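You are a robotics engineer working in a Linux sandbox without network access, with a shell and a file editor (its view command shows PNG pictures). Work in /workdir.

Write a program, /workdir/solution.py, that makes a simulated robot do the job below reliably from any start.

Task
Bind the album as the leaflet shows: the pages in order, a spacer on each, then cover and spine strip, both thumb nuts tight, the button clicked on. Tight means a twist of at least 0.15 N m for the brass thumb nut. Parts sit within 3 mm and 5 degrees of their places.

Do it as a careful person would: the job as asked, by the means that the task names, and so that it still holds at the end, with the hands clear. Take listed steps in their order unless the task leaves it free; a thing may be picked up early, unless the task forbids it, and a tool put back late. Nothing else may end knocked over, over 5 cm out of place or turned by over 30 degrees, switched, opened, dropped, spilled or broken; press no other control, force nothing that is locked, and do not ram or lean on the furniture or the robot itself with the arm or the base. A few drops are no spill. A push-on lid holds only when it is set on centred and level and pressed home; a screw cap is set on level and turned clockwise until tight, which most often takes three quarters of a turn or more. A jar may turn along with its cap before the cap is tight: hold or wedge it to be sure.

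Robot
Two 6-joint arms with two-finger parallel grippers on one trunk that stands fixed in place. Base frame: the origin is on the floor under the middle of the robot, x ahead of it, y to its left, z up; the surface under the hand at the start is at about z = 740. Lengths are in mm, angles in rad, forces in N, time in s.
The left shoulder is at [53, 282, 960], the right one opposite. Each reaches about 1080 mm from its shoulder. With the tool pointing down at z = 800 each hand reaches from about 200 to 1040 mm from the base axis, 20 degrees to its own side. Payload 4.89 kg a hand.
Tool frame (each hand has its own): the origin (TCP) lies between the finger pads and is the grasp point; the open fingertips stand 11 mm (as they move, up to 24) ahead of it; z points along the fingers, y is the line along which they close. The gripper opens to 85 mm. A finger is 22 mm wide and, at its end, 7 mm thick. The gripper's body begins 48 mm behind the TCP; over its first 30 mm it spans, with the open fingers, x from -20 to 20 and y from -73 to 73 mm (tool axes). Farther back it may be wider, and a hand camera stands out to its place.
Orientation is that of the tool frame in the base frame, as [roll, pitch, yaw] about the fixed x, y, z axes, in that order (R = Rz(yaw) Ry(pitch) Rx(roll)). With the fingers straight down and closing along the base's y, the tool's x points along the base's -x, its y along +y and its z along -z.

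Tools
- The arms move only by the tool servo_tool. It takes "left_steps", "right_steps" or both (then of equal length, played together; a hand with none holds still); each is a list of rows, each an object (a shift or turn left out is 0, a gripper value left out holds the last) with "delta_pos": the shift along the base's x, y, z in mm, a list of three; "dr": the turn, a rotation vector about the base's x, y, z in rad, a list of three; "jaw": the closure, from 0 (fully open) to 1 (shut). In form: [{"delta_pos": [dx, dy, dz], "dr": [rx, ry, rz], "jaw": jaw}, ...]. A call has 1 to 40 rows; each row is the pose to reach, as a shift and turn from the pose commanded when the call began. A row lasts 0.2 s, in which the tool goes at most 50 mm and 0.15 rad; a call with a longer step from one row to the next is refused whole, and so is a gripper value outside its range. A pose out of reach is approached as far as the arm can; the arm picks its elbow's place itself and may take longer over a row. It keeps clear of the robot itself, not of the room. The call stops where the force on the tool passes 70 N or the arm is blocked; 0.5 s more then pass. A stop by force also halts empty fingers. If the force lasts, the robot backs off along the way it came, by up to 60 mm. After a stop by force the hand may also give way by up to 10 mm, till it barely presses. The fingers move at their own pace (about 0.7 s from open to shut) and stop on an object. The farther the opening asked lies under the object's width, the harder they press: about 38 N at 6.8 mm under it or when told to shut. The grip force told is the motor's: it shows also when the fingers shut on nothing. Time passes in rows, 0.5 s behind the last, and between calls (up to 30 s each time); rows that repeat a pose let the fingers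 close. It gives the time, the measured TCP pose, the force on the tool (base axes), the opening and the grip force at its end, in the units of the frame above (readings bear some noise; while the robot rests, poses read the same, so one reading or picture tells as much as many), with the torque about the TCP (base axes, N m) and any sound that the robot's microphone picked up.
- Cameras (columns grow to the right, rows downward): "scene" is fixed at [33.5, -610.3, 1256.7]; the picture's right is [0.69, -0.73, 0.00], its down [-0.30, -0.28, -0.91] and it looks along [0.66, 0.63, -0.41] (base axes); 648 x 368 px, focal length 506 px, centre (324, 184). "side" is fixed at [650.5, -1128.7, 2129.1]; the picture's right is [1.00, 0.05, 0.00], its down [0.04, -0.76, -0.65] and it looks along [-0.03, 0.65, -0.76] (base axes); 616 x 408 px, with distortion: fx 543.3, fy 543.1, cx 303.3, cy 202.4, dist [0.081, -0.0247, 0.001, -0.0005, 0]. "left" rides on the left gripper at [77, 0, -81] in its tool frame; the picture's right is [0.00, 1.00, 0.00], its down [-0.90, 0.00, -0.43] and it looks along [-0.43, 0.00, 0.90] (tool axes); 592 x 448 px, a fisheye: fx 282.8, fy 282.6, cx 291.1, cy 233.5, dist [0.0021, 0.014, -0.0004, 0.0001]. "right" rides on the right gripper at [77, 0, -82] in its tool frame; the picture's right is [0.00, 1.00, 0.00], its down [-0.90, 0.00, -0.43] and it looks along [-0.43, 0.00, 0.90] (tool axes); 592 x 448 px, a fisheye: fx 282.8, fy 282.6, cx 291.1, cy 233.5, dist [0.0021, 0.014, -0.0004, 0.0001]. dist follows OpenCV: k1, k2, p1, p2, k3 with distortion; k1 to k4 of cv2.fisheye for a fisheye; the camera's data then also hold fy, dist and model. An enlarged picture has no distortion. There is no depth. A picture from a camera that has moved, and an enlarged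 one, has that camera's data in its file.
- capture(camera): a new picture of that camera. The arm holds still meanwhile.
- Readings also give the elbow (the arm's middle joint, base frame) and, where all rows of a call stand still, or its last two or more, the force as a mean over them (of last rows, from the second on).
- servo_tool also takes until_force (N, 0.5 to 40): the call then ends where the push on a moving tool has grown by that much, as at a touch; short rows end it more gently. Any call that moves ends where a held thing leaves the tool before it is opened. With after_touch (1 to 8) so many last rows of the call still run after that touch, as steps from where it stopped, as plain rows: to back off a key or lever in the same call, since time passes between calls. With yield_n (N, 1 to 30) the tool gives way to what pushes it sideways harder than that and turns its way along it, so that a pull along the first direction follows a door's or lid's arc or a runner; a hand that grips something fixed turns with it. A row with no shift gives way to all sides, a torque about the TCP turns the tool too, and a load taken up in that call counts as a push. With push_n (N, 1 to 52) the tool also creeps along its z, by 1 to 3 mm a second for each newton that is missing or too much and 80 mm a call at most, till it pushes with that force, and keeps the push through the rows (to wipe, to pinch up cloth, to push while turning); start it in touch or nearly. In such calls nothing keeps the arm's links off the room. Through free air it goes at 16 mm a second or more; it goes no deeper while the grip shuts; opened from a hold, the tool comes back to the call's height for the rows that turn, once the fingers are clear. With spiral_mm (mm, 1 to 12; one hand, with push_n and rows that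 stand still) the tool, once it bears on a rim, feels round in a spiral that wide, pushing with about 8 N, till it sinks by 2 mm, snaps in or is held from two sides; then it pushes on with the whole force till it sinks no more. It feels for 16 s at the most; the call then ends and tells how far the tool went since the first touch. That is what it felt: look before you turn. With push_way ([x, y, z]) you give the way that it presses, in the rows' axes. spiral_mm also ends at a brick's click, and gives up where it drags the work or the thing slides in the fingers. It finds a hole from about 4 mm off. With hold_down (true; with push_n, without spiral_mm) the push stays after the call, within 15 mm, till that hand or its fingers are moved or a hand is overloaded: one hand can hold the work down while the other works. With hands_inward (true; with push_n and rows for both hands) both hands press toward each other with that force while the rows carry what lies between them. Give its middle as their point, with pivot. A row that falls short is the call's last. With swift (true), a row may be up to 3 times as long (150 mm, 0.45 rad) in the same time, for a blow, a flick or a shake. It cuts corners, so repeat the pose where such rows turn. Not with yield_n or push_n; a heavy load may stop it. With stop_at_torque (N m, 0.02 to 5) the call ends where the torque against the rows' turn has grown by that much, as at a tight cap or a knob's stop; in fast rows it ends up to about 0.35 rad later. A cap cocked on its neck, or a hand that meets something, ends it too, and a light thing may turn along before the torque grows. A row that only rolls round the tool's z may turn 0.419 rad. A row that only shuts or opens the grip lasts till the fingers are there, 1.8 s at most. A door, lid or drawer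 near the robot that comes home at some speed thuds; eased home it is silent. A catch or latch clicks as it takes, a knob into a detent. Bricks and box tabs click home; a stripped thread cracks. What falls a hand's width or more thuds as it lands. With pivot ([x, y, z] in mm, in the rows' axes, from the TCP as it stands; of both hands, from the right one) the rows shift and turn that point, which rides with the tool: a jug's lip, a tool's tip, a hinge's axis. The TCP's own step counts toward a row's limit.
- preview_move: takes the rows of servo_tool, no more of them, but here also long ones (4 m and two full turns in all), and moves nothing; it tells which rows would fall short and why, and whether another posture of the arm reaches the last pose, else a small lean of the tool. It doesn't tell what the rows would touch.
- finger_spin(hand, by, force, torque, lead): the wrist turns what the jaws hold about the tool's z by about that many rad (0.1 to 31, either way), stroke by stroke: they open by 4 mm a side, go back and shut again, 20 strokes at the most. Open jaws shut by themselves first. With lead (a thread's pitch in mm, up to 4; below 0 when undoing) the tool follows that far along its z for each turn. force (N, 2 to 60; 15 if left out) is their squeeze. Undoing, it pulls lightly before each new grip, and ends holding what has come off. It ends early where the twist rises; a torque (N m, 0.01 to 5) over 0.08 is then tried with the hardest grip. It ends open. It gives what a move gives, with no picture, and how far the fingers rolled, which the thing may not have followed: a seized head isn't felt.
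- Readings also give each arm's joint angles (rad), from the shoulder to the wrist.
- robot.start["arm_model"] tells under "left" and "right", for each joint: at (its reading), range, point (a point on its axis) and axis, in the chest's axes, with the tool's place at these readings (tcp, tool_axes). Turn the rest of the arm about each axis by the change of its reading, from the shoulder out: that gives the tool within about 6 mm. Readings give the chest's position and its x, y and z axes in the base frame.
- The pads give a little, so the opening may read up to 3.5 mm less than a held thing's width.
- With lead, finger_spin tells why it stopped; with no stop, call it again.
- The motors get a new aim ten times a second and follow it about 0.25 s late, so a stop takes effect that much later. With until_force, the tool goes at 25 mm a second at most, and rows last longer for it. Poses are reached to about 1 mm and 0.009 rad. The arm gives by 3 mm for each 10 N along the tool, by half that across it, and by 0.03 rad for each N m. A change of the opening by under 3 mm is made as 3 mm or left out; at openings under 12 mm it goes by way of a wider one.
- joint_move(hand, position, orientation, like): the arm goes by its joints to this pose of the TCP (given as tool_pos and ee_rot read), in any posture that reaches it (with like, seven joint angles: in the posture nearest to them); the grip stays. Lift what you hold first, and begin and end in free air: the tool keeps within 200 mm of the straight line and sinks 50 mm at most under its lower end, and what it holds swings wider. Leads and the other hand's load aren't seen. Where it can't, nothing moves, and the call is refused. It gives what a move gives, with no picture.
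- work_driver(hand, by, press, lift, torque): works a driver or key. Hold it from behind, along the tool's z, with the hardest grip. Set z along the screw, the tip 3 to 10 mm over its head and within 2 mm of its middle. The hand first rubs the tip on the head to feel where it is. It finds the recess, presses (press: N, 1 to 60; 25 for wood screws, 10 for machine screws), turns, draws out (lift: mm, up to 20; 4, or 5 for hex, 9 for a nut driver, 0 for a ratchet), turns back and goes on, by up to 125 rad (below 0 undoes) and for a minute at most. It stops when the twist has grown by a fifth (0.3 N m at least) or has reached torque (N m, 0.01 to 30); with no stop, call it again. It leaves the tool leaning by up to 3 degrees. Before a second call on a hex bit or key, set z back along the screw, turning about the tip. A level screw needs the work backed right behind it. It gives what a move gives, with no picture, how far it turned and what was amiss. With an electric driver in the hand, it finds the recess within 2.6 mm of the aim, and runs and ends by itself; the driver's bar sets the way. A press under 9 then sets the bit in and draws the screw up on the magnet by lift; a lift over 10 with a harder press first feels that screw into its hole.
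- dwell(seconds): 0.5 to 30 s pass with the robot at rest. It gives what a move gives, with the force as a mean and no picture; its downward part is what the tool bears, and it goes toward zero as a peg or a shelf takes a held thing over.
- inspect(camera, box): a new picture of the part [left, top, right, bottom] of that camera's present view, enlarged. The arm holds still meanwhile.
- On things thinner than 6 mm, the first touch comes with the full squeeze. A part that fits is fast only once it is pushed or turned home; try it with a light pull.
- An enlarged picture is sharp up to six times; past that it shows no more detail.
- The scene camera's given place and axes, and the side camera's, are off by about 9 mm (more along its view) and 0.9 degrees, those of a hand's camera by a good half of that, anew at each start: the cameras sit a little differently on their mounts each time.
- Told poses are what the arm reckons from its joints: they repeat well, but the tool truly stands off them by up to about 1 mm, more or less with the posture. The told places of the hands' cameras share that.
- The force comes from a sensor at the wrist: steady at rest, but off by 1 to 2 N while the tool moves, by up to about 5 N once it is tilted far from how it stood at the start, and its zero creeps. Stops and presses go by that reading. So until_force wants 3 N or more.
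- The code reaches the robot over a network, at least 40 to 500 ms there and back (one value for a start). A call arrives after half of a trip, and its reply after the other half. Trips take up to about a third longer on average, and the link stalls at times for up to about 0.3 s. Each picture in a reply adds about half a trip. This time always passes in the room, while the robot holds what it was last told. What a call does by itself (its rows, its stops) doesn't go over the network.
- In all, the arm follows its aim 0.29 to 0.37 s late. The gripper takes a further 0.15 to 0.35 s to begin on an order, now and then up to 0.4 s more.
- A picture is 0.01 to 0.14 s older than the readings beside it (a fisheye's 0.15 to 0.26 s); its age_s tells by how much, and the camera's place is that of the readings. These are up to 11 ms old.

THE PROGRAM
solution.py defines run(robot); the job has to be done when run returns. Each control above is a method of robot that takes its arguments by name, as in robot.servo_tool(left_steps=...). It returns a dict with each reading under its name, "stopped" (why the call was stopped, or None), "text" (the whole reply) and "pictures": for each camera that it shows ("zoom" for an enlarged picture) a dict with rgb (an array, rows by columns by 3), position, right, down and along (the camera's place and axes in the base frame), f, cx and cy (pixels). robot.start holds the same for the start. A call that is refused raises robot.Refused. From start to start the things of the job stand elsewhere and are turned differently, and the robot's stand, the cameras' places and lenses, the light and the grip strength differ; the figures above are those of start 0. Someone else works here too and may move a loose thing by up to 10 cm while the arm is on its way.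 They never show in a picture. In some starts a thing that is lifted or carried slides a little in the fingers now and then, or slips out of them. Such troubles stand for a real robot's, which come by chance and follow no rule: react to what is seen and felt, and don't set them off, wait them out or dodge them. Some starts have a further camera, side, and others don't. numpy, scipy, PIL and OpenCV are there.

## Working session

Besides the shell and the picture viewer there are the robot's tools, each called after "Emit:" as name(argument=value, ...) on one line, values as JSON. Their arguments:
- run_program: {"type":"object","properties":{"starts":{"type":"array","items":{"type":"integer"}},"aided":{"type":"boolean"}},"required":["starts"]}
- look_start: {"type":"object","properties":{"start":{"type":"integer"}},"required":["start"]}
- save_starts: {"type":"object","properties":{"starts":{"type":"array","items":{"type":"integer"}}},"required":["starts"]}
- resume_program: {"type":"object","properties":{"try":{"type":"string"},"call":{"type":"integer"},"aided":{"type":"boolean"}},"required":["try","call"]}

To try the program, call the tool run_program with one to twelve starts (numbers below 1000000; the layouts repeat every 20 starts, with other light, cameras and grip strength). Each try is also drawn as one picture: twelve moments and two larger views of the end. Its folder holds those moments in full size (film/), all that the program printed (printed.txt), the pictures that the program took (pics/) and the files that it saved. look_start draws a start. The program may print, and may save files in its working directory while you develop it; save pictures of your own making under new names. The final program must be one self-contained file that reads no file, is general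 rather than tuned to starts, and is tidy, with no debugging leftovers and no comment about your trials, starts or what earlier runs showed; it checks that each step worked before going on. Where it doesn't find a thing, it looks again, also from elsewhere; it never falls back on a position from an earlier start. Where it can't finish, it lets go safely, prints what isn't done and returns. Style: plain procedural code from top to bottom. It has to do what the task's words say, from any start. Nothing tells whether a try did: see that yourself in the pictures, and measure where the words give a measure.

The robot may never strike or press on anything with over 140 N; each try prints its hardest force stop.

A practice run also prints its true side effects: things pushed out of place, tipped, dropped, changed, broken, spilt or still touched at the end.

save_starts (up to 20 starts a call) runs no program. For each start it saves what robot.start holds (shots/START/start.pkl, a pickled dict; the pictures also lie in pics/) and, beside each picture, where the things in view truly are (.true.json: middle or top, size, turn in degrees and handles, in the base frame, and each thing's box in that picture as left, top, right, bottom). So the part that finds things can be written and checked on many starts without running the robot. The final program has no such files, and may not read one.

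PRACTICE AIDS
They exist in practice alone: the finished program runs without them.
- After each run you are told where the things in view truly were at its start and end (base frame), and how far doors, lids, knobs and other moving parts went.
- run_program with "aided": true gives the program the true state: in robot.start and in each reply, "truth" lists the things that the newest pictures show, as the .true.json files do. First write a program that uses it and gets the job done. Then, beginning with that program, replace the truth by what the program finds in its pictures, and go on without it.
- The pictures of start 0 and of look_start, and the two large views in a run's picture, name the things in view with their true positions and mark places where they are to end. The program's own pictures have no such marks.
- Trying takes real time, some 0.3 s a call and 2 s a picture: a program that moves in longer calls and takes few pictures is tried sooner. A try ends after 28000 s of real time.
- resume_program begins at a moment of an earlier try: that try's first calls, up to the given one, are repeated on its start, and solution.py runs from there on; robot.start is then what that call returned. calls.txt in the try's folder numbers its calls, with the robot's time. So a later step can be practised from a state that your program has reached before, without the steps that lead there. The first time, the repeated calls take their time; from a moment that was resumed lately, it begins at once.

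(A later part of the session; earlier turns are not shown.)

View /tmp/m0.png

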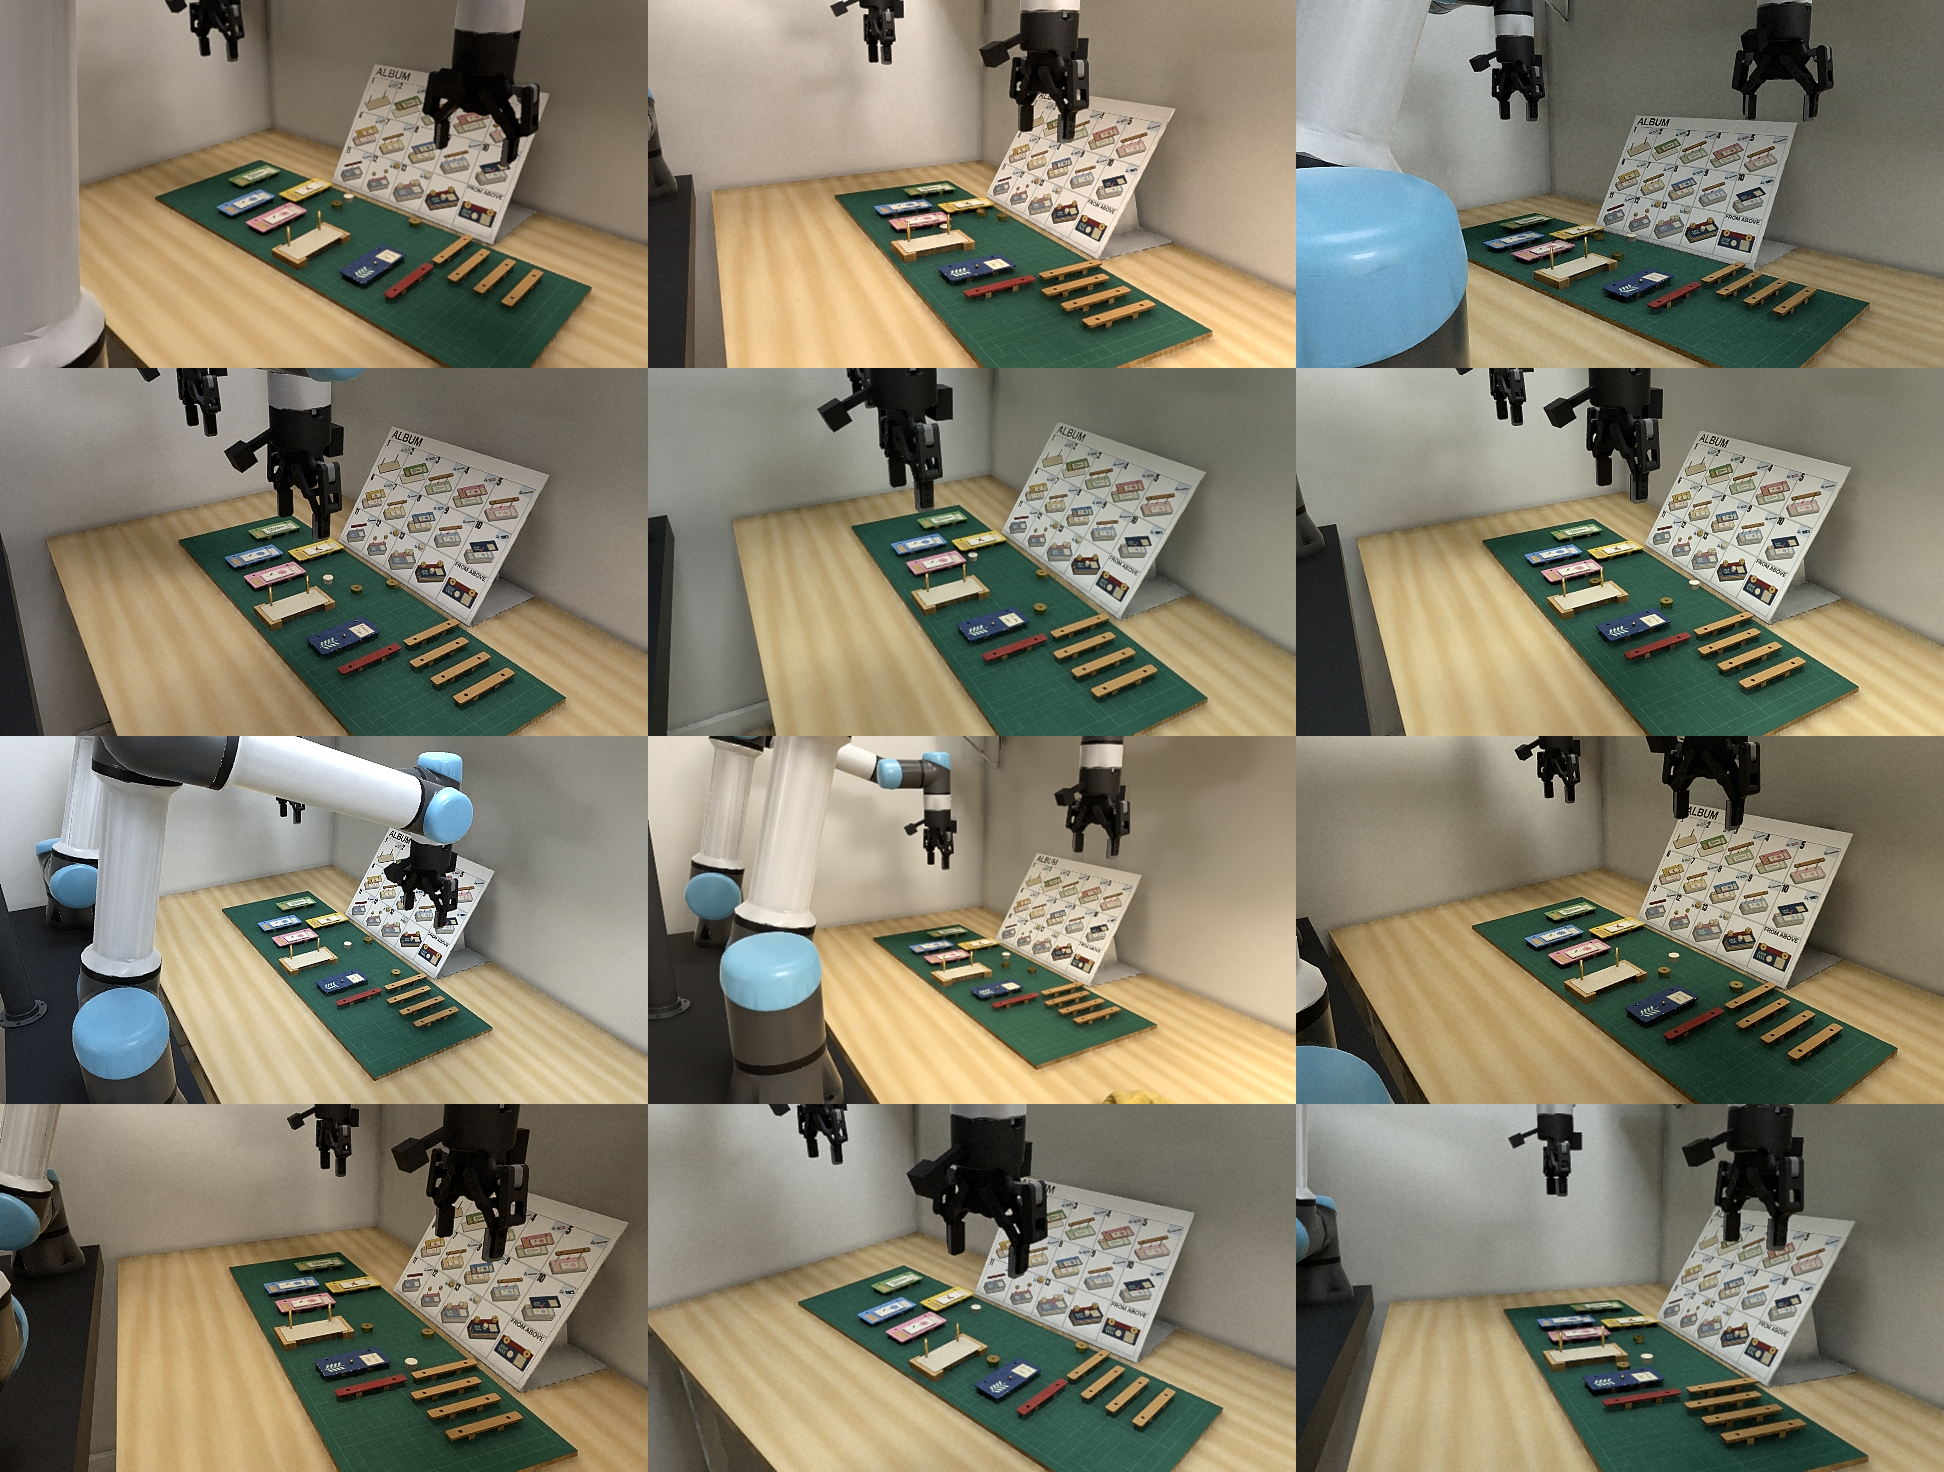

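```bash
mkdir -p /workdir/dev && cd /workdir && cat > dev/base.py <<'E'
import numpy as np, cv2, pickle
from scipy.spatial.transform import Rotation as Rot
from PIL import Image

S = {}
def keep(r):
    S['r'] = r
    return r
def pose(h):
    r = S['r']
    return np.array(r[h+'_tool_pos'], float), Rot.from_euler('xyz', r[h+'_ee_rot']).as_matrix()
def down(yaw=0.0, pitch=0.0):
    return Rot.from_euler('z', yaw).as_matrix() @ Rot.from_euler('y', pitch).as_matrix() @ np.diag([-1.0, 1.0, -1.0])
def move(robot, h, p, R=None, jaw=None, step=45.0, hold=0, **kw):
    p0, R0 = pose(h)
    d = np.array(p, float) - p0
    rv = np.zeros(3) if R is None else Rot.from_matrix(R @ R0.T).as_rotvec()
    n = int(max(1, np.ceil(np.linalg.norm(d)/step), np.ceil(np.linalg.norm(rv)/0.14)))
    rows = [dict(delta_pos=(d*(i+1)/n).tolist(), dr=(rv*(i+1)/n).tolist()) for i in range(n)]
    rows += [dict(rows[-1]) for _ in range(hold)]
    if jaw is not None:
        for r in rows: r['jaw'] = jaw
    return keep(robot.servo_tool(**{h+'_steps': rows}, **kw))
def dump(name, r):
    pickle.dump(r, open(name+'.pkl', 'wb'))
    for c, p in r['pictures'].items():
        Image.fromarray(p['rgb']).save(f'{name}_{c}.png')
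def thing(name, r=None):
    return [t for t in (r or S['r'])['truth'] if t['name'] == name]
E
cat dev/base.py > solution.py; cat >> solution.py <<'E'
def run(robot):
    keep(robot.start)
    print(robot.start['truth'])
    print([a for a in dir(robot) if not a.startswith('_')])
    r = move(robot, 'right', [720, -30, 1030], down(0, -0.5))
    print(r['text']); print(r.keys(), r['pictures'].keys())
    r = robot.capture(camera='right'); dump('leaf', r); print(r['text'])
    r = robot.inspect(camera='right', box=[100, 50, 500, 350]); dump('leafz', r); print(r['text'], {k:v for k,v in r['pictures']['zoom'].items() if k!='rgb'}, r['pictures']['zoom']['rgb'].shape)
    r = move(robot, 'right', [600, -30, 900], down(0))
    dump('back', robot.capture(camera='right'))
    dump('backz', robot.inspect(camera='right', box=[196, 120, 396, 330]))
    r = move(robot, 'right', [630, -180, 900], down(0))
    dump('cov', robot.capture(camera='right'))
    dump('covz', robot.inspect(camera='right', box=[196, 120, 396, 330]))
    r = move(robot, 'right', [600, -400, 1100], down(0))
    dump('sl', robot.inspect(camera='scene', box=[325, 55, 560, 250]))
    dump('sl1', robot.inspect(camera='scene', box=[335, 60, 450, 150]))
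    dump('sl2', robot.inspect(camera='scene', box=[430, 70, 555, 170]))
    dump('sl3', robot.inspect(camera='scene', box=[325, 140, 440, 230]))
    dump('sl4', robot.inspect(camera='scene', box=[410, 150, 530, 245]))
    dump('sb', robot.inspect(camera='scene', box=[260, 200, 370, 275]))
    dump('sc', robot.inspect(camera='scene', box=[330, 235, 440, 305]))
    r = move(robot, 'left', [760, 80, 900], down(0))
    dump('nut', robot.capture(camera='left'))
    dump('nutz', robot.inspect(camera='left', box=[200, 180, 320, 300]))
E
```

```text
(no output)
```

Emit:
run_program(starts=[0], aided=true)

```text
start 0: the program ran to its end; ended at 18 s after 20 calls; force stops 0; side effects: none; picture: runs/002_start0/film.png
truly, at the start (base frame, mm): green album page middle [733.0, 295.0, 762.0], turned -90.0 degrees; kraft spacer middle [733.0, -280.0, 761.0], turned -90.0 degrees; pink album page middle [628.0, 95.0, 762.0], turned -90.0 degrees; kraft spacer middle [733.0, -327.0, 761.0], turned -90.0 degrees; yellow album page middle [761.0, 145.0, 762.0], turned -90.0 degrees; kraft spacer middle [733.0, -374.0, 761.0], turned -90.0 degrees; blue album page middle [628.0, 195.0, 762.0], turned -90.0 degrees; kraft spacer middle [761.0, -233.0, 761.0], turned -90.0 degrees; album front cover middle [628.0, -155.0, 764.0], turned -90.0 degrees; red spine strip middle [628.0, -230.0, 760.0], turned -90.0 degrees; brass thumb nut middle [801.0, -122.0, 755.0], turned 110.0 degrees; brass thumb nut middle [755.0, 46.0, 755.0], turned -136.0 degrees; ivory cover button middle [799.0, 51.0, 755.0], turned 36.0 degrees; album back cover middle [603.0, -30.0, 783.0], turned -90.0 degrees; album project board middle [673.0, -30.0, 752.0], turned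 -90.0 degrees
truly, at the end (base frame, mm): green album page middle [733.0, 295.0, 762.0], turned -90.0 degrees; kraft spacer middle [733.0, -280.0, 761.0], turned -90.0 degrees; pink album page middle [628.0, 95.0, 762.0], turned -90.0 degrees; kraft spacer middle [733.0, -327.0, 761.0], turned -90.0 degrees; yellow album page middle [761.0, 145.0, 762.0], turned -90.0 degrees; kraft spacer middle [733.0, -374.0, 761.0], turned -90.0 degrees; blue album page middle [628.0, 195.0, 762.0], turned -90.0 degrees; kraft spacer middle [761.0, -233.0, 761.0], turned -90.0 degrees; album front cover middle [628.0, -155.0, 764.0], turned -90.0 degrees; red spine strip middle [628.0, -230.0, 760.0], turned -90.0 degrees; brass thumb nut middle [801.0, -122.0, 755.0], turned 110.0 degrees; brass thumb nut middle [755.0, 46.0, 755.0], turned -136.0 degrees; ivory cover button middle [799.0, 51.0, 755.0], turned 36.0 degrees; album project board middle [673.0, -30.0, 752.0], turned -90.0 degrees; album back cover middle [603.0, -30.0, 783.0], turned -90.0 degrees; album leaflet middle [947.0, -58.0, 873.0], turned -91.0 degrees
20.0, 10.0], 'yaw': -90.0, 'tilt': 0, 'foot_top_z': [759.0, 769.0]}, {'name': 'red spine strip', 'centre': [628.0, -230.0, 760.0], 'size': [16.0, 120.0, 3.0], 'yaw': -90.0, 'tilt': 0, 'foot_top_z': [759.0, 762.0]}, {'name': 'brass thumb nut', 'centre': [801.0, -122.0, 755.0], 'size': [23.0, 23.0, 13.0], 'yaw': 110.0, 'tilt': 0, 'foot_top_z': [749.0, 762.0]}, {'name': 'brass thumb nut', 'centre': [755.0, 46.0, 755.0], 'size': [23.0, 23.0, 13.0], 'yaw': -136.0, 'tilt': 0, 'foot_top_z': [749.0, 762.0]}, {'name': 'ivory cover button', 'centre': [799.0, 51.0, 755.0], 'size': [21.0, 21.0, 13.0], 'yaw': 36.0, 'tilt': 0, 'foot_top_z': [749.0, 762.0]}, {'name':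 'album back cover', 'centre': [603.0, -30.0, 783.0], 'size': [54.0, 120.0, 43.0], 'yaw': -90.0, 'tilt': 0, 'foot_top_z': [761.0, 804.0]}, {'name': 'album project board', 'centre': [673.0, -30.0, 752.0], 'size': [840.0, 310.0, 24.0], 'yaw': -90.0, 'tilt': 0, 'foot_top_z': [740.0, 764.0]}]
['Refused', 'start']
clock: 2.4
left_tool_pos: [635.7, 256.9, 1068.8]
left_ee_rot: [3.141, 0.0, -3.141]
left_wrist_force: [0.2, 0.4, -0.1]
left_wrist_torque: [-0.03, 0.02, 0.0]
left_width: 85.1
left_grip_force: 0.0
left_joint angles: [0.051, 0.229, 0.0, 1.504, 1.733, 1.571, 0.051]
left_elbow: [156.0, 408.1, 1373.8]
right_tool_pos: [719.5, -30.2, 1030.3]
right_ee_rot: [-3.142, 0.499, -3.14]
right_wrist_force: [-0.6, -0.5, 0.3]
right_wrist_torque: [0.06, -0.09, 0.04]
right_width: 85.1
right_grip_force: 0.1
right_joint angles: [0.421, 0.487, 0.0, 1.442, 2.391, 1.768, 0.372]
right_elbow: [239.0, -332.2, 1336.0]
right joints allow a turn about the tool's z of: [2.618, -3.316]
chest position: [-0.1, -0.1, 959.9]
chest axes: [[1.0, 0.0001, 0.0], [-0.0001, 1.0, 0.0], [0.0, 0.0, 1.0]]
dict_keys(['stopped', 'text', 'clock', 'left_tool_pos', 'left_ee_rot', 'left_wrist_force', 'left_wrist_torque', 'left_width', 'left_grip_force', 'left_joint angles', 'left_elbow', 'right_tool_pos', 'right_ee_rot', 'right_wrist_force', 'right_wrist_torque', 'right_width', 'right_grip_force', 'right_joint angles', 'right_elbow', "right joints allow a turn about the tool's z of", 'chest position', 'chest axes', 'truth', 'pictures']) dict_keys([])
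taken
1.02 times; it has an f, cx and cy of its own {'position': array([ 612.8,  -29.8, 1064.6]), 'right': array([-8.e-04,  1.e+00, -1.e-04]), 'down': array([5.851e-01, 6.000e-04, 8.109e-01]), 'along': array([ 8.109e-01,  6.000e-04, -5.851e-01]), 'f': 288.1, 'cx': 276.2, 'cy': 356.4, 'age_s': 0.215} (592, 592, 3)
```

```bash
cd /workdir && ls -R runs | head -120; cat runs/002_start0/calls.txt
```

```text
runs:
002_start0

runs/002_start0:
back.pkl
back_right.png
backz.pkl
backz_zoom.png
calls.txt
cov.pkl
cov_right.png
covz.pkl
covz_zoom.png
film
film.png
leaf.pkl
leaf_right.png
leafz.pkl
leafz_zoom.png
nut.pkl
nut_left.png
nutz.pkl
nutz_zoom.png
pics
printed.txt
sb.pkl
sb_zoom.png
sc.pkl
sc_zoom.png
sl.pkl
sl1.pkl
sl1_zoom.png
sl2.pkl
sl2_zoom.png
sl3.pkl
sl3_zoom.png
sl4.pkl
sl4_zoom.png
sl_zoom.png
solution.py

runs/002_start0/film:
00_0s.png
01_0s.png
02_5s.png
03_5s.png
04_5s.png
05_11s.png
06_11s.png
07_17s.png
08_17s.png
09_17s.png
10_18s.png
11_18s.png

runs/002_start0/pics:
000_left.json
000_left.png
000_right.json
000_right.png
000_scene.json
000_scene.png
000_side.json
000_side.png
002_right.json
002_right.png
003_zoom.json
003_zoom.png
006_right.json
006_right.png
007_zoom.json
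007_zoom.png
009_right.json
009_right.png
010_zoom.json
010_zoom.png
013_zoom.json
013_zoom.png
014_zoom.json
014_zoom.png
015_zoom.json
015_zoom.png
016_zoom.json
016_zoom.png
017_zoom.json
017_zoom.png
018_zoom.json
018_zoom.png
019_zoom.json
019_zoom.png
022_left.json
022_left.png
023_zoom.json
023_zoom.png
1 2.4 s servo_tool
2 2.6 s capture
3 3.1 s inspect
4 5.2 s servo_tool
5 5.4 s capture
6 5.9 s inspect
7 7.9 s servo_tool
8 8.2 s capture
9 8.7 s inspect
10 11.5 s servo_tool
11 11.7 s inspect
12 12.2 s inspect
13 12.7 s inspect
14 13.2 s inspect
15 13.7 s inspect
16 14.1 s inspect
17 14.7 s inspect
18 17.4 s servo_tool
19 17.7 s capture
20 18.2 s inspect
```

View /workdir/runs/002_start0/film.png

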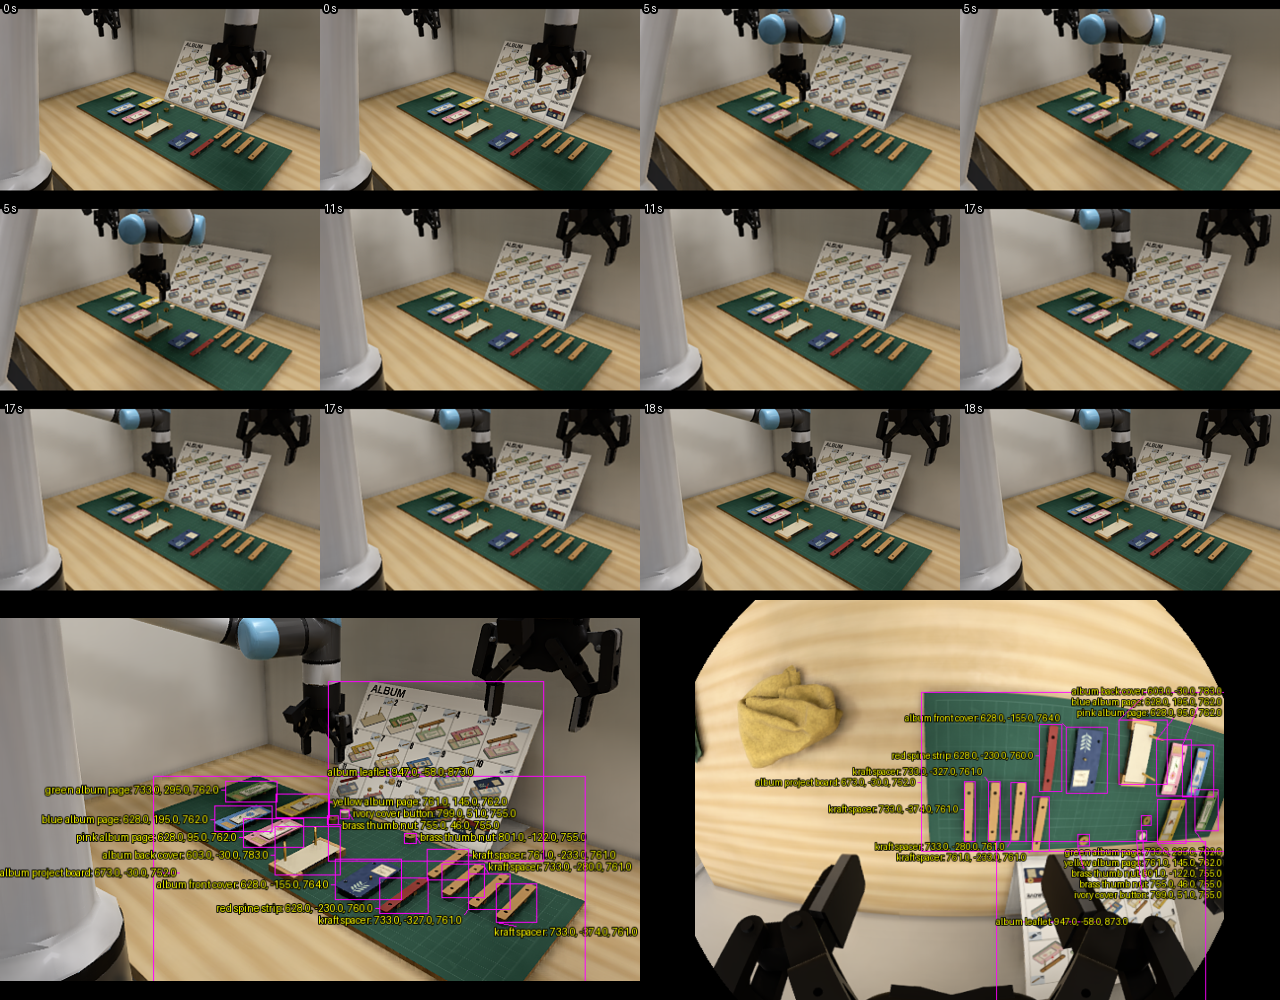

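```bash
cd /workdir && cat > dev/mont.py <<'E'
import sys
from PIL import Image, ImageDraw
import os
def mont(files, out, cols=2, scale=1.0, label=True):
    ims=[Image.open(f).convert('RGB') if isinstance(f,str) else Image.fromarray(f) for f in files]
    W=max(i.size[0] for i in ims); H=max(i.size[1] for i in ims)
    rows=(len(ims)+cols-1)//cols
    M=Image.new('RGB',(W*cols,H*rows))
    for i,im in enumerate(ims):
        M.paste(im,((i%cols)*W,(i//cols)*H))
    if scale!=1: M=M.resize((int(M.size[0]*scale),int(M.size[1]*scale)),Image.LANCZOS)
    d=ImageDraw.Draw(M)
    for i,f in enumerate(files):
        if label: d.text(((i%cols)*W*scale+2,(i//cols)*H*scale+2),os.path.basename(f) if isinstance(f,str) else str(i),fill=(255,0,255))
    M.save(out)
if __name__=='__main__':
    mont(sys.argv[4:],sys.argv[1],int(sys.argv[2]),float(sys.argv[3]))
E
cd runs/002_start0; python3 ../../dev/mont.py /tmp/m.png 2 1.2 sl1_zoom.png sl2_zoom.png sl3_zoom.png sl4_zoom.png;  python3 ../../dev/mont.py /tmp/m2.png 3 1 back_right.png backz_zoom.png sb_zoom.png cov_right.png covz_zoom.png sc_zoom.png nut_left.png nutz_zoom.png leaf_right.png
```

```text
(no output)
```

View /tmp/m.png

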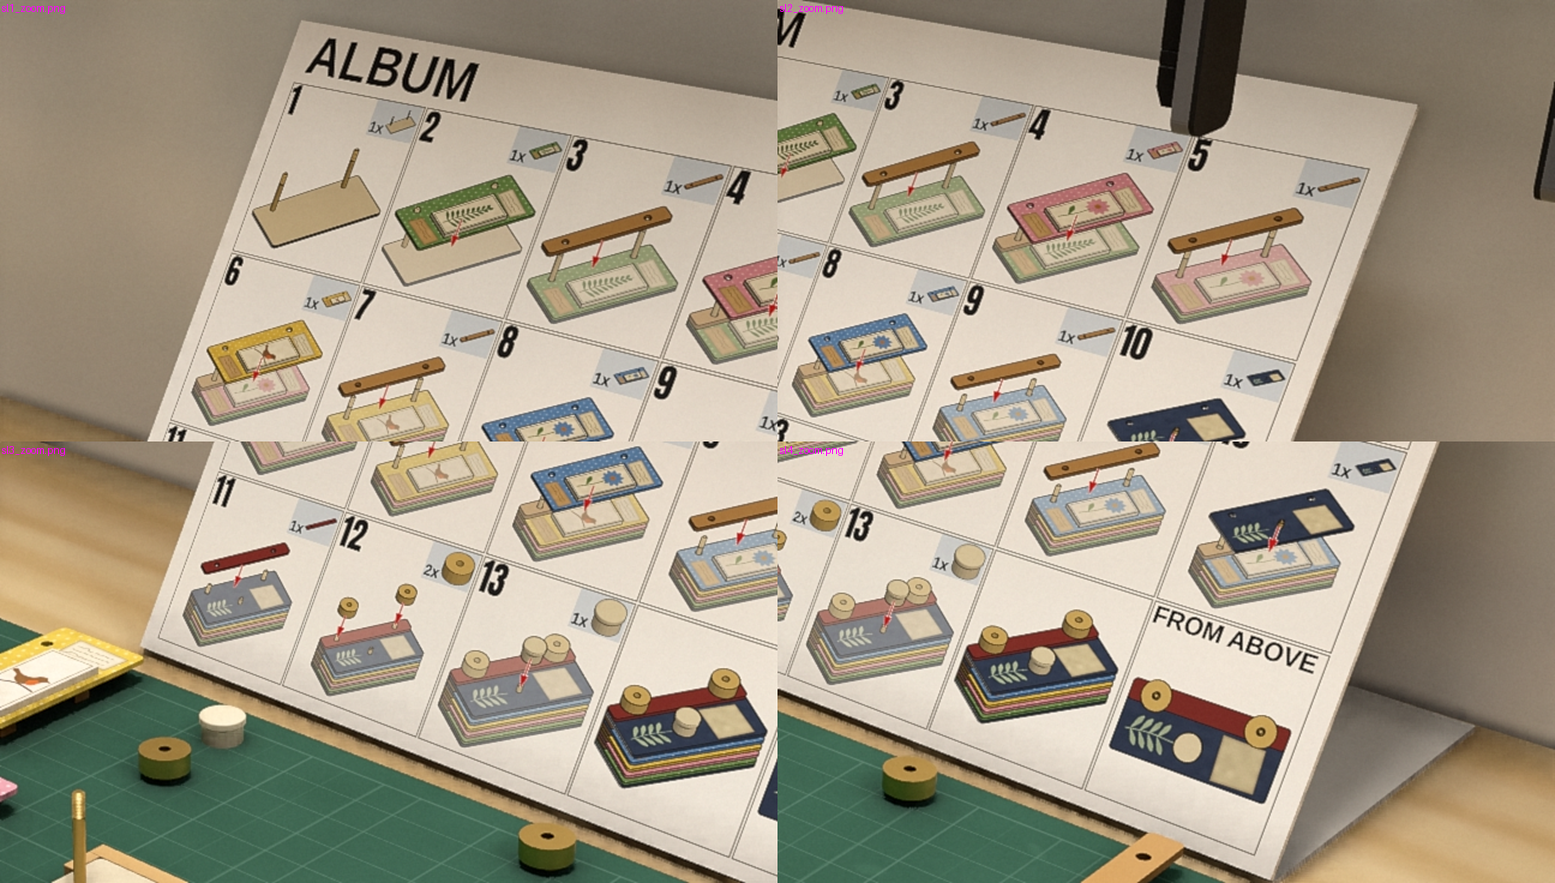

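View /tmp/m2.png

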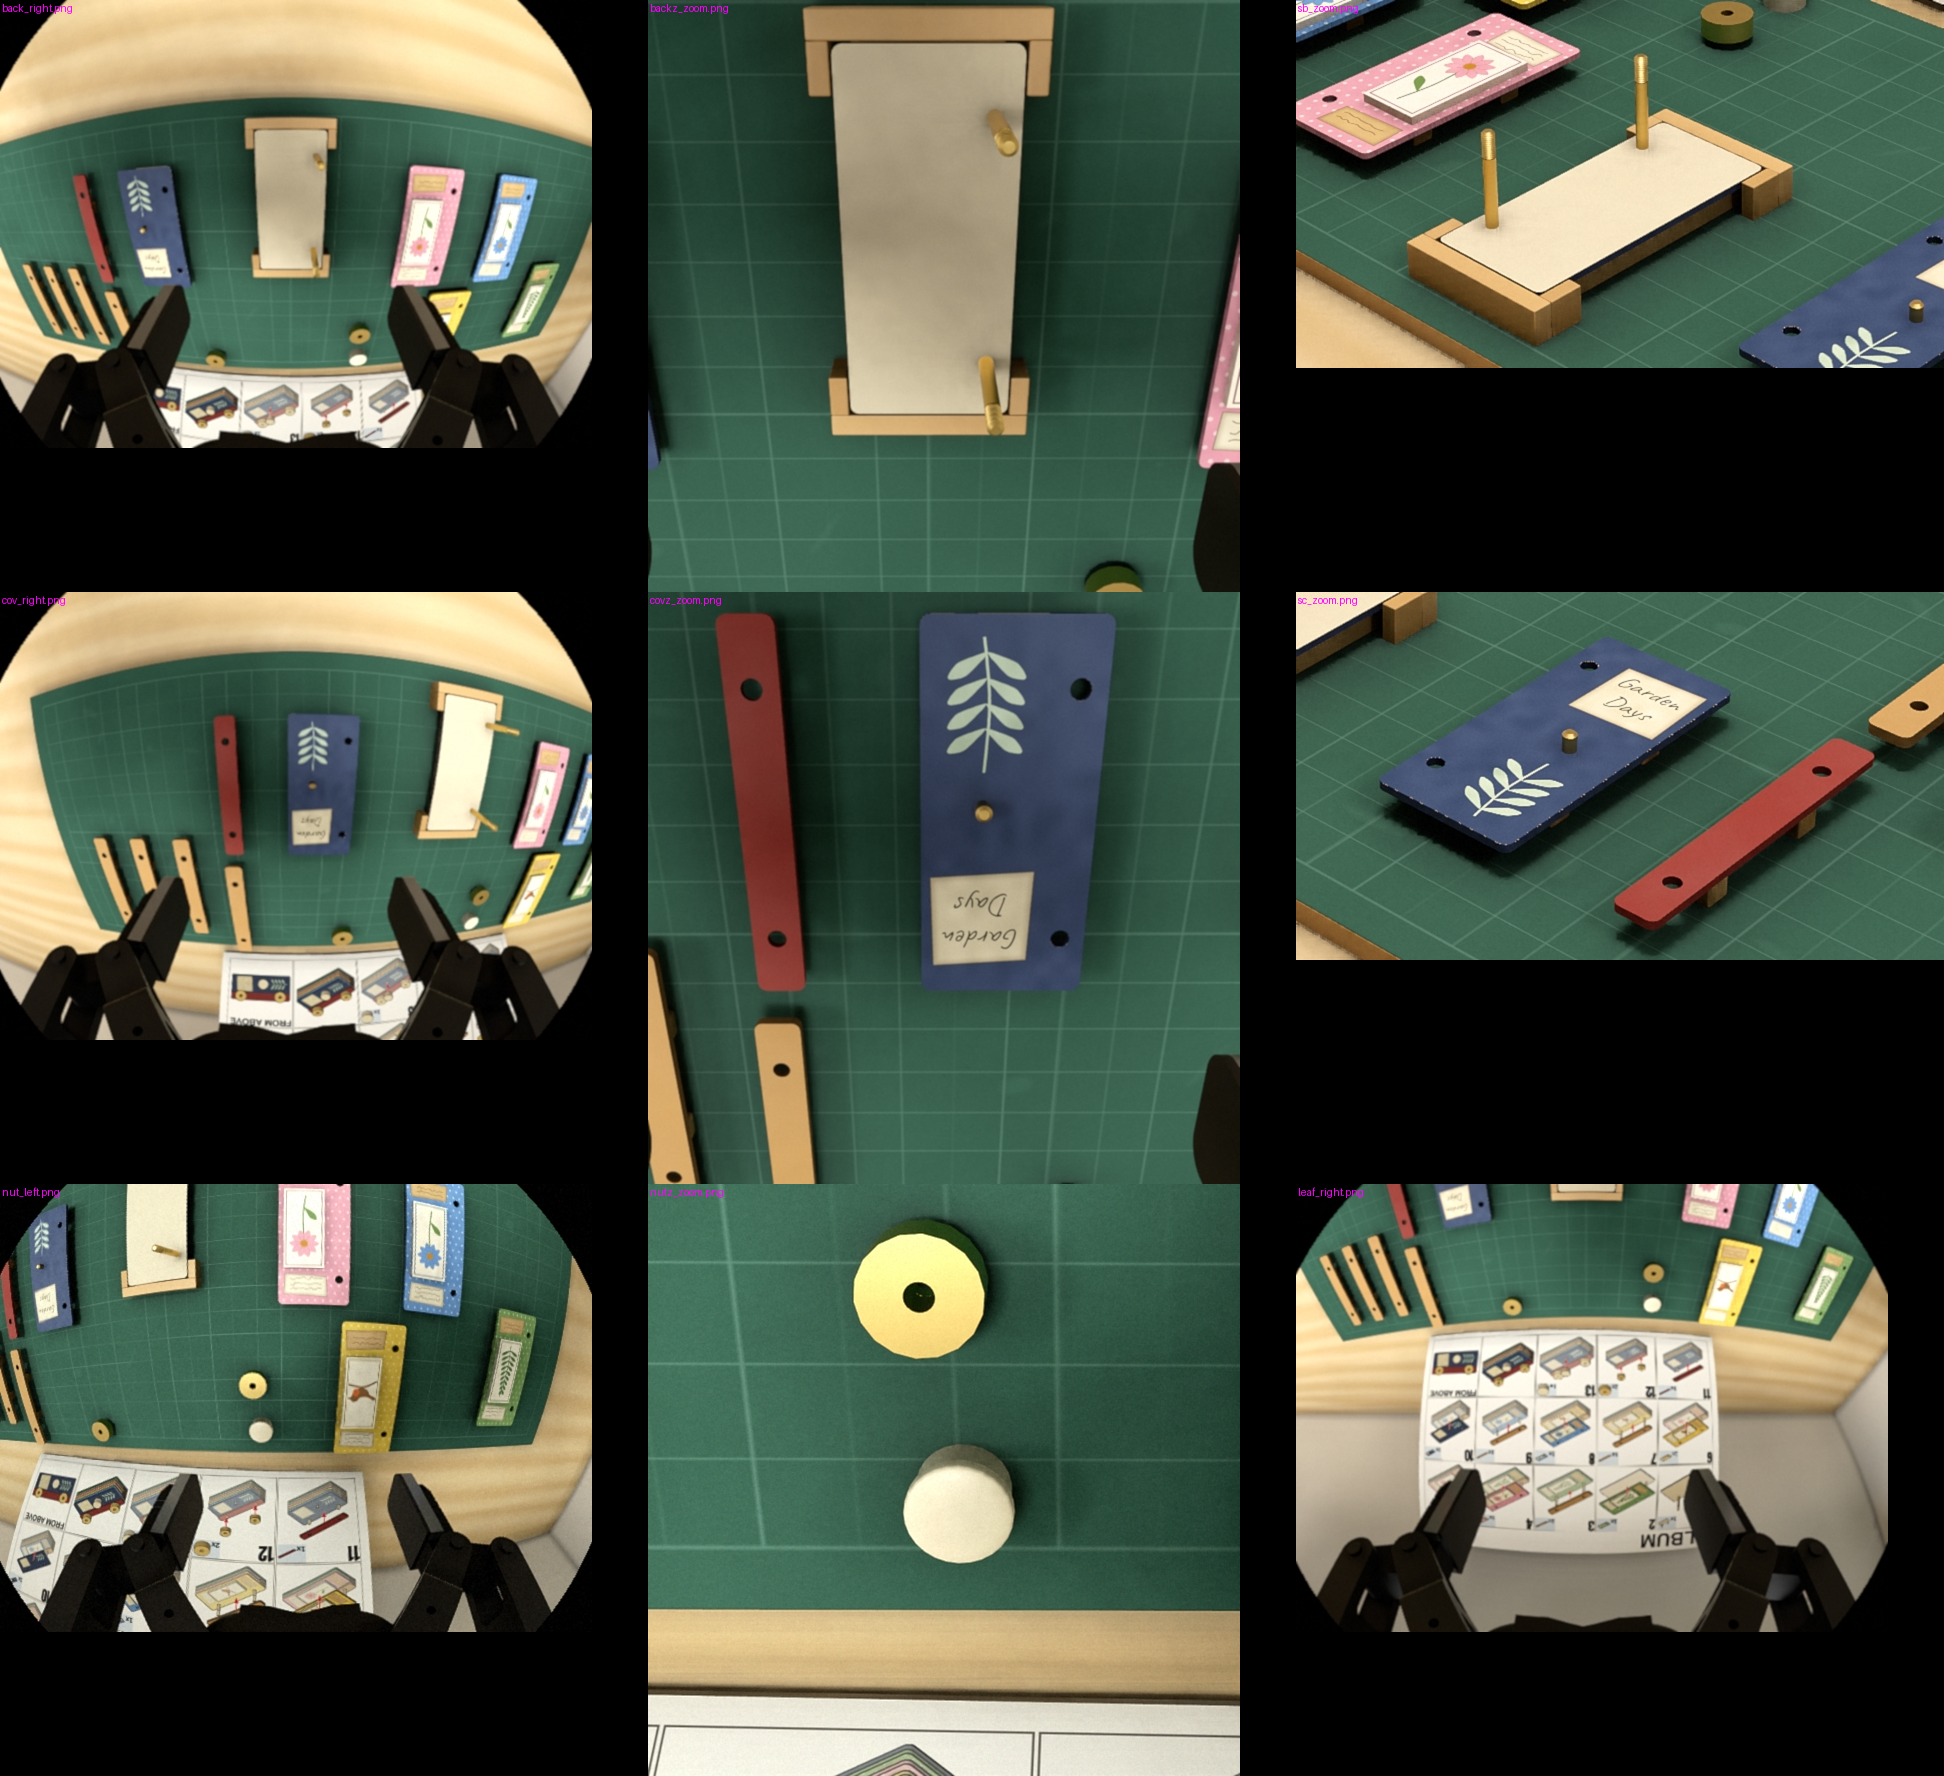

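```bash
cd /workdir && cat > /tmp/a.py <<'E'
import pickle, json, glob, sys
import numpy as np, cv2
sys.path.insert(0,'dev')
from mont import mont
from scipy.spatial.transform import Rotation as Rot
np.set_printoptions(precision=3,suppress=True,linewidth=200)
ims=[];lf=[]
for s in range(20):
    d=pickle.load(open(f'shots/{s}/start.pkl','rb'))
    o=''
    for h in('left','right'):
        R=Rot.from_euler('xyz',d[h+'_ee_rot']).as_matrix(); p=d['pictures'][h]
        o+=f"{R.T@(p['position']-d[h+'_tool_pos'])} {R.T@p['along']} {p['cx']} {p['cy']} | "
    if s<6: print(s,o)
    print([t['name'][:3] for t in json.load(open(f'shots/{s}/pics/000_scene.true.json'))['things'] if 'page' in t['name']],end='')
    if s<12: ims.append(d['pictures']['left']['rgb'])
    p=d['pictures']['scene']
    b=[t for f in glob.glob(f'shots/{s}/pics/*.true.json') for t in json.load(open(f))['things'] if t['name']=='album back cover'][0]['centre']
    u,v=np.meshgrid(np.linspace(300,-300,360),np.linspace(1.05,-0.05,200))
    P=np.stack([b[0]+244+v*150,b[1]+u,740+v*265],-1)-p['position']
    z=P@p['along']
    lf.append(cv2.remap(p['rgb'],(p['cx']+p['f']*(P@p['right'])/z).astype('f4'),(p['cy']+p['f']*(P@p['down'])/z).astype('f4'),cv2.INTER_CUBIC))
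mont(ims,'/tmp/m.png',4,0.75); mont(lf,'/tmp/m2.png',5,0.9)
E
python3 /tmp/a.py
```

```text
0 [ 76.3    -0.106 -82.1  ] [-0.431 -0.002  0.903] 291.1 233.5 | [ 77.199   0.471 -81.4  ] [-0.431 -0.002  0.902] 291.1 233.5 | 
['gre', 'pin', 'yel', 'blu']1 [ 77.6    0.32 -82.5 ] [-0.431 -0.001  0.902] 291.1 233.5 | [ 77.3    -0.879 -81.5  ] [-0.432 -0.     0.902] 291.1 233.5 | 
['gre', 'pin', 'yel', 'blu']2 [ 76.7    -0.683 -82.2  ] [-0.43   0.     0.903] 291.1 233.5 | [ 76.338   0.302 -81.253] [-0.43   0.001  0.903] 291.1 233.5 | 
['gre', 'pin', 'yel', 'blu']3 [ 76.635  -0.782 -82.554] [-0.43  -0.001  0.903] 291.1 233.5 | [ 76.299   0.673 -81.2  ] [-0.431 -0.     0.902] 291.1 233.5 | 
['gre', 'pin', 'yel', 'blu']4 [ 76.436  -0.509 -82.252] [-0.43  -0.     0.903] 291.1 233.5 | [ 77.1     0.406 -81.2  ] [-0.431  0.001  0.902] 291.1 233.5 | 
['gre', 'pin', 'yel', 'blu']5 [ 77.936  -0.387 -82.356] [-0.43   0.     0.903] 291.1 233.5 | [ 76.237  -0.208 -81.552] [-0.43  -0.     0.903] 291.1 233.5 | 
['gre', 'pin', 'yel', 'blu']['gre', 'pin', 'yel', 'blu']['gre', 'pin', 'yel', 'blu']['gre', 'pin', 'yel', 'blu']['gre', 'pin', 'yel', 'blu']['gre', 'pin', 'yel', 'blu']['gre', 'pin', 'yel', 'blu']['gre', 'pin', 'yel', 'blu']['gre', 'pin', 'yel', 'blu']['gre', 'pin', 'yel', 'blu']['gre', 'pin', 'yel', 'blu']['gre', 'pin', 'yel', 'blu']['gre', 'pin', 'yel', 'blu']['gre', 'pin', 'yel', 'blu']['gre', 'pin', 'yel', 'blu']
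```

View /tmp/m.png

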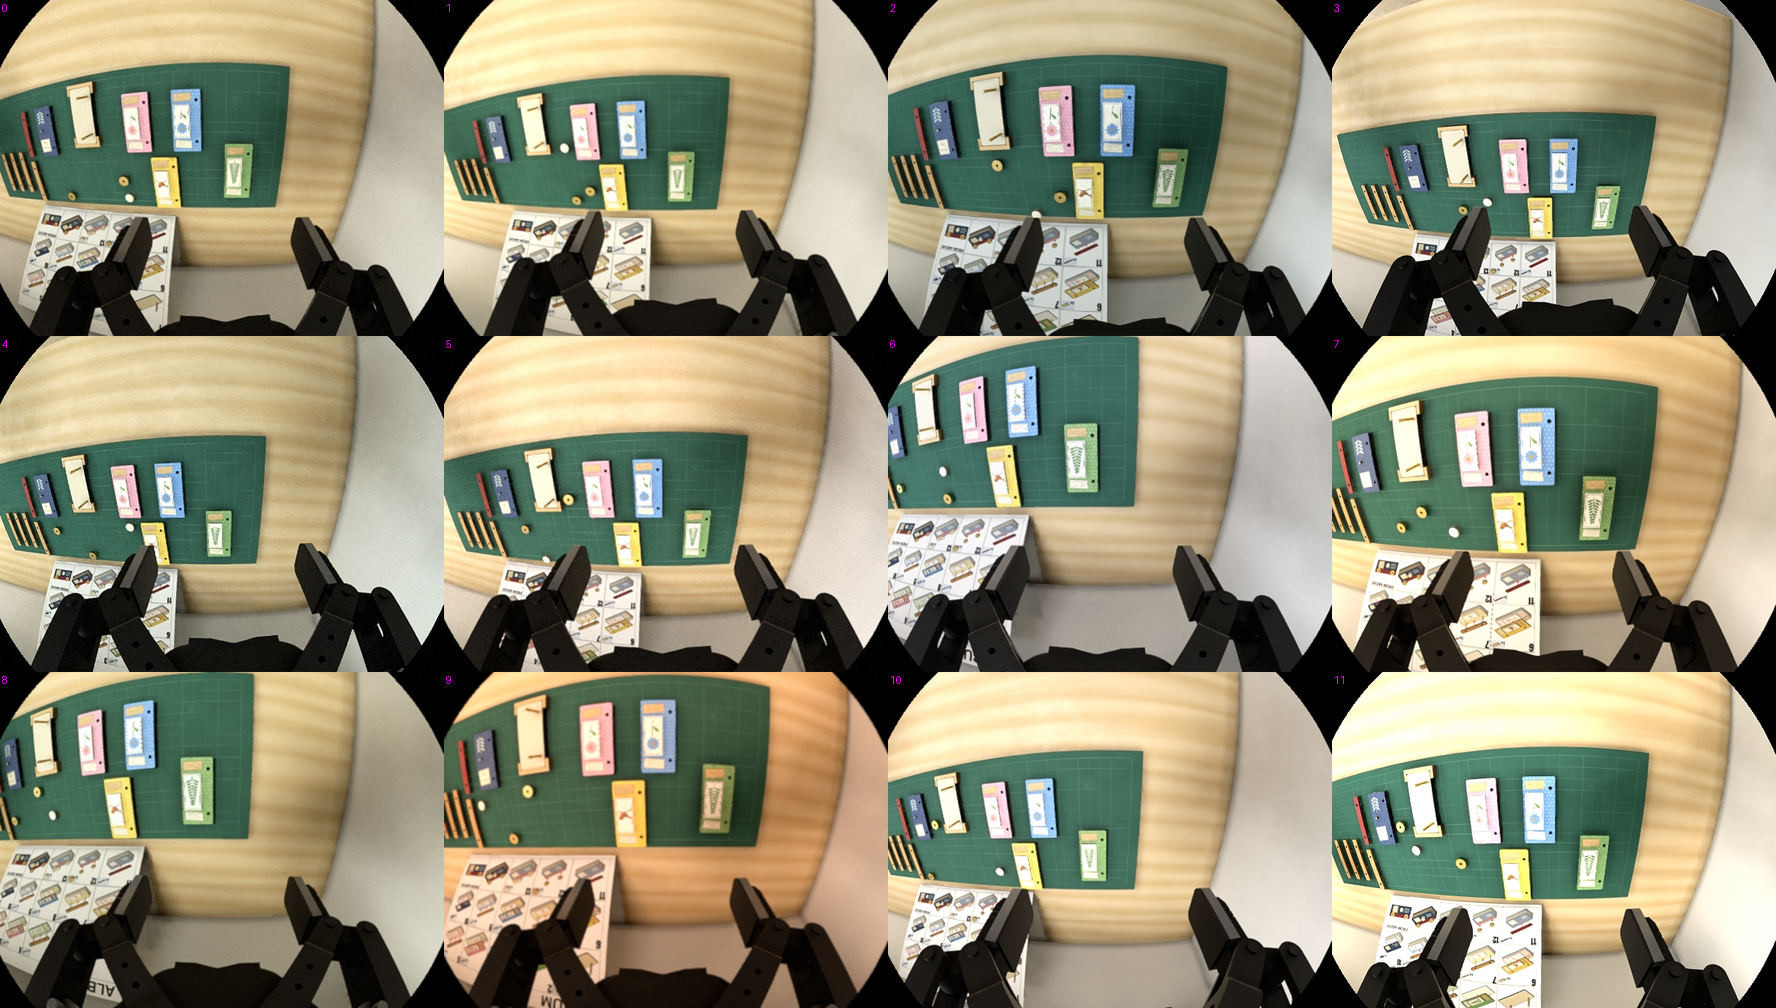

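View /tmp/m2.png

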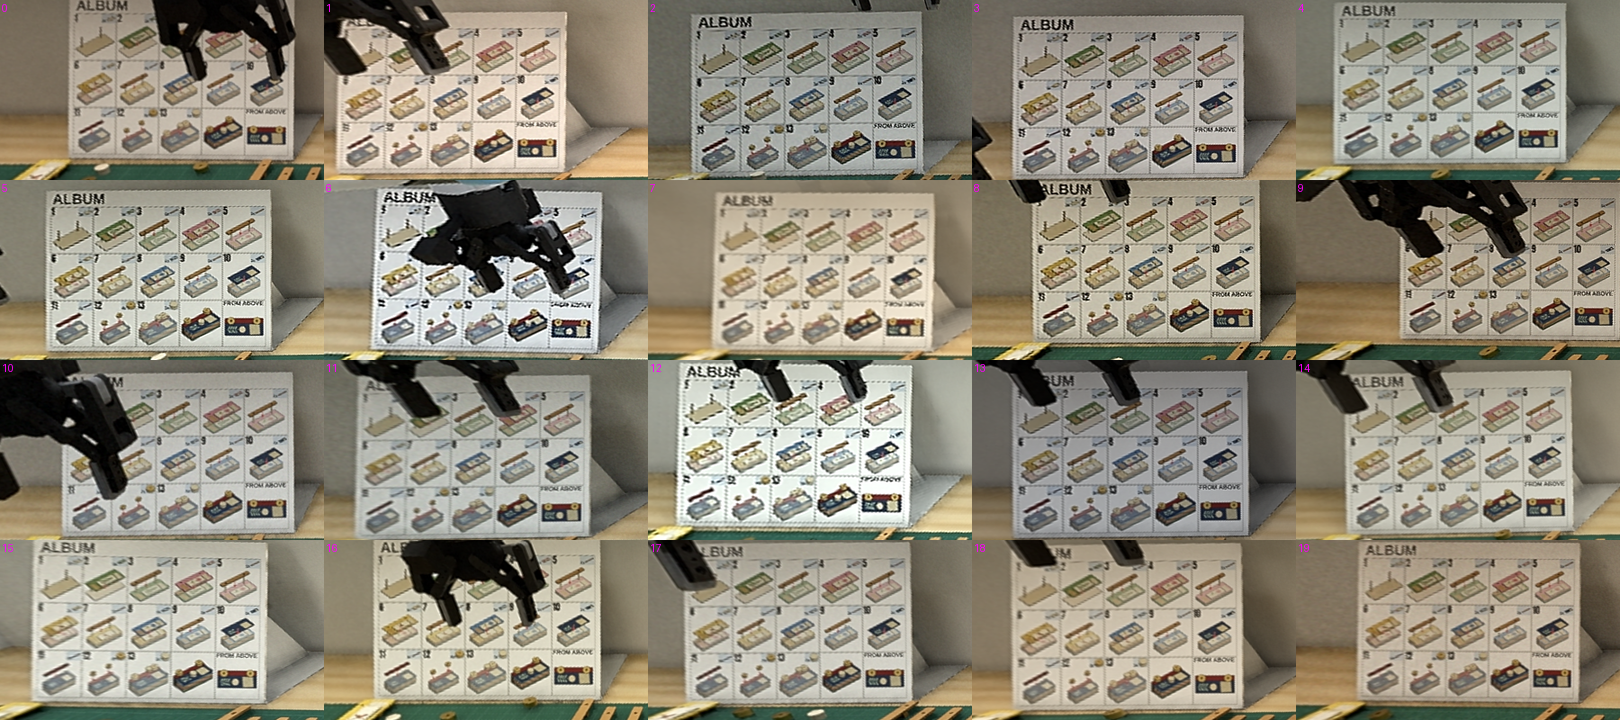

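```bash
cd /workdir && cat dev/base.py > solution.py; cat >> solution.py <<'E'
import time
def run(robot):
    keep(robot.start)
    h='right'
    data=[]
    def shot(tag, box=None):
        t=time.time()
        r = robot.capture(camera=h) if box is None else robot.inspect(camera=h, box=box)
        p = list(r['pictures'].values())[0]
        data.append(dict(tag=tag, pic=p, read={k:v for k,v in S['r'].items() if k not in('pictures','truth','text')}))
        print(tag, p['rgb'].shape, p['f'], p['cx'], p['cy'], round(time.time()-t,1), list(r.keys()) if len(data)<2 else '')
    def show(tag):
        r=S['r']; print(tag, r['clock'], r[h+'_tool_pos'], r[h+'_ee_rot'], r[h+'_wrist_force'], r[h+'_width'], r[h+'_grip_force'], r['stopped'])
    move(robot,'left',[500,400,1050],down())
    views=[([610,-30,900],0,0),([610,-30,850],0,0),([660,-90,880],0,0),([560,-90,880],0,0),([610,-60,880],1.2,0),([610,-90,880],-1.2,0),([610,-90,880],0,0.35),([610,-90,880],0,-0.35),([610,-90,980],0,0)]
    for i,(p,yaw,pitch) in enumerate(views):
        move(robot,h,p,down(yaw,pitch)); show('v')
        move(robot,h,p,down(yaw,pitch)); show(' v2')
        shot(f'f{i}'); shot(f'z{i}',[146,40,436,330])
    shot('wide',[200,150,400,200]); shot('small',[280,200,320,240])
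    move(robot,h,[570,-330,830],down())
    for w in (85,70,54,35,22,16,0):
        move(robot,h,[570,-330,782],down(),jaw=1-w/85,hold=5); show(f'w{w}')
        shot(f'w{w}')
        move(robot,h,[570,-330,755],down(),step=1.5,until_force=4); show('  touch')
        if w==0: print(S['r']['text'])
        keep(robot.dwell(seconds=0.5)); show('  dwell')
    for k in range(4):
        keep(robot.servo_tool(right_steps=[dict(delta_pos=[0,0,-1])]*3)); show('  push')
    move(robot,h,[570,-330,830],down()); show('up')
    pickle.dump(data,open('data.pkl','wb'))
E
```

```text
(no output)
```

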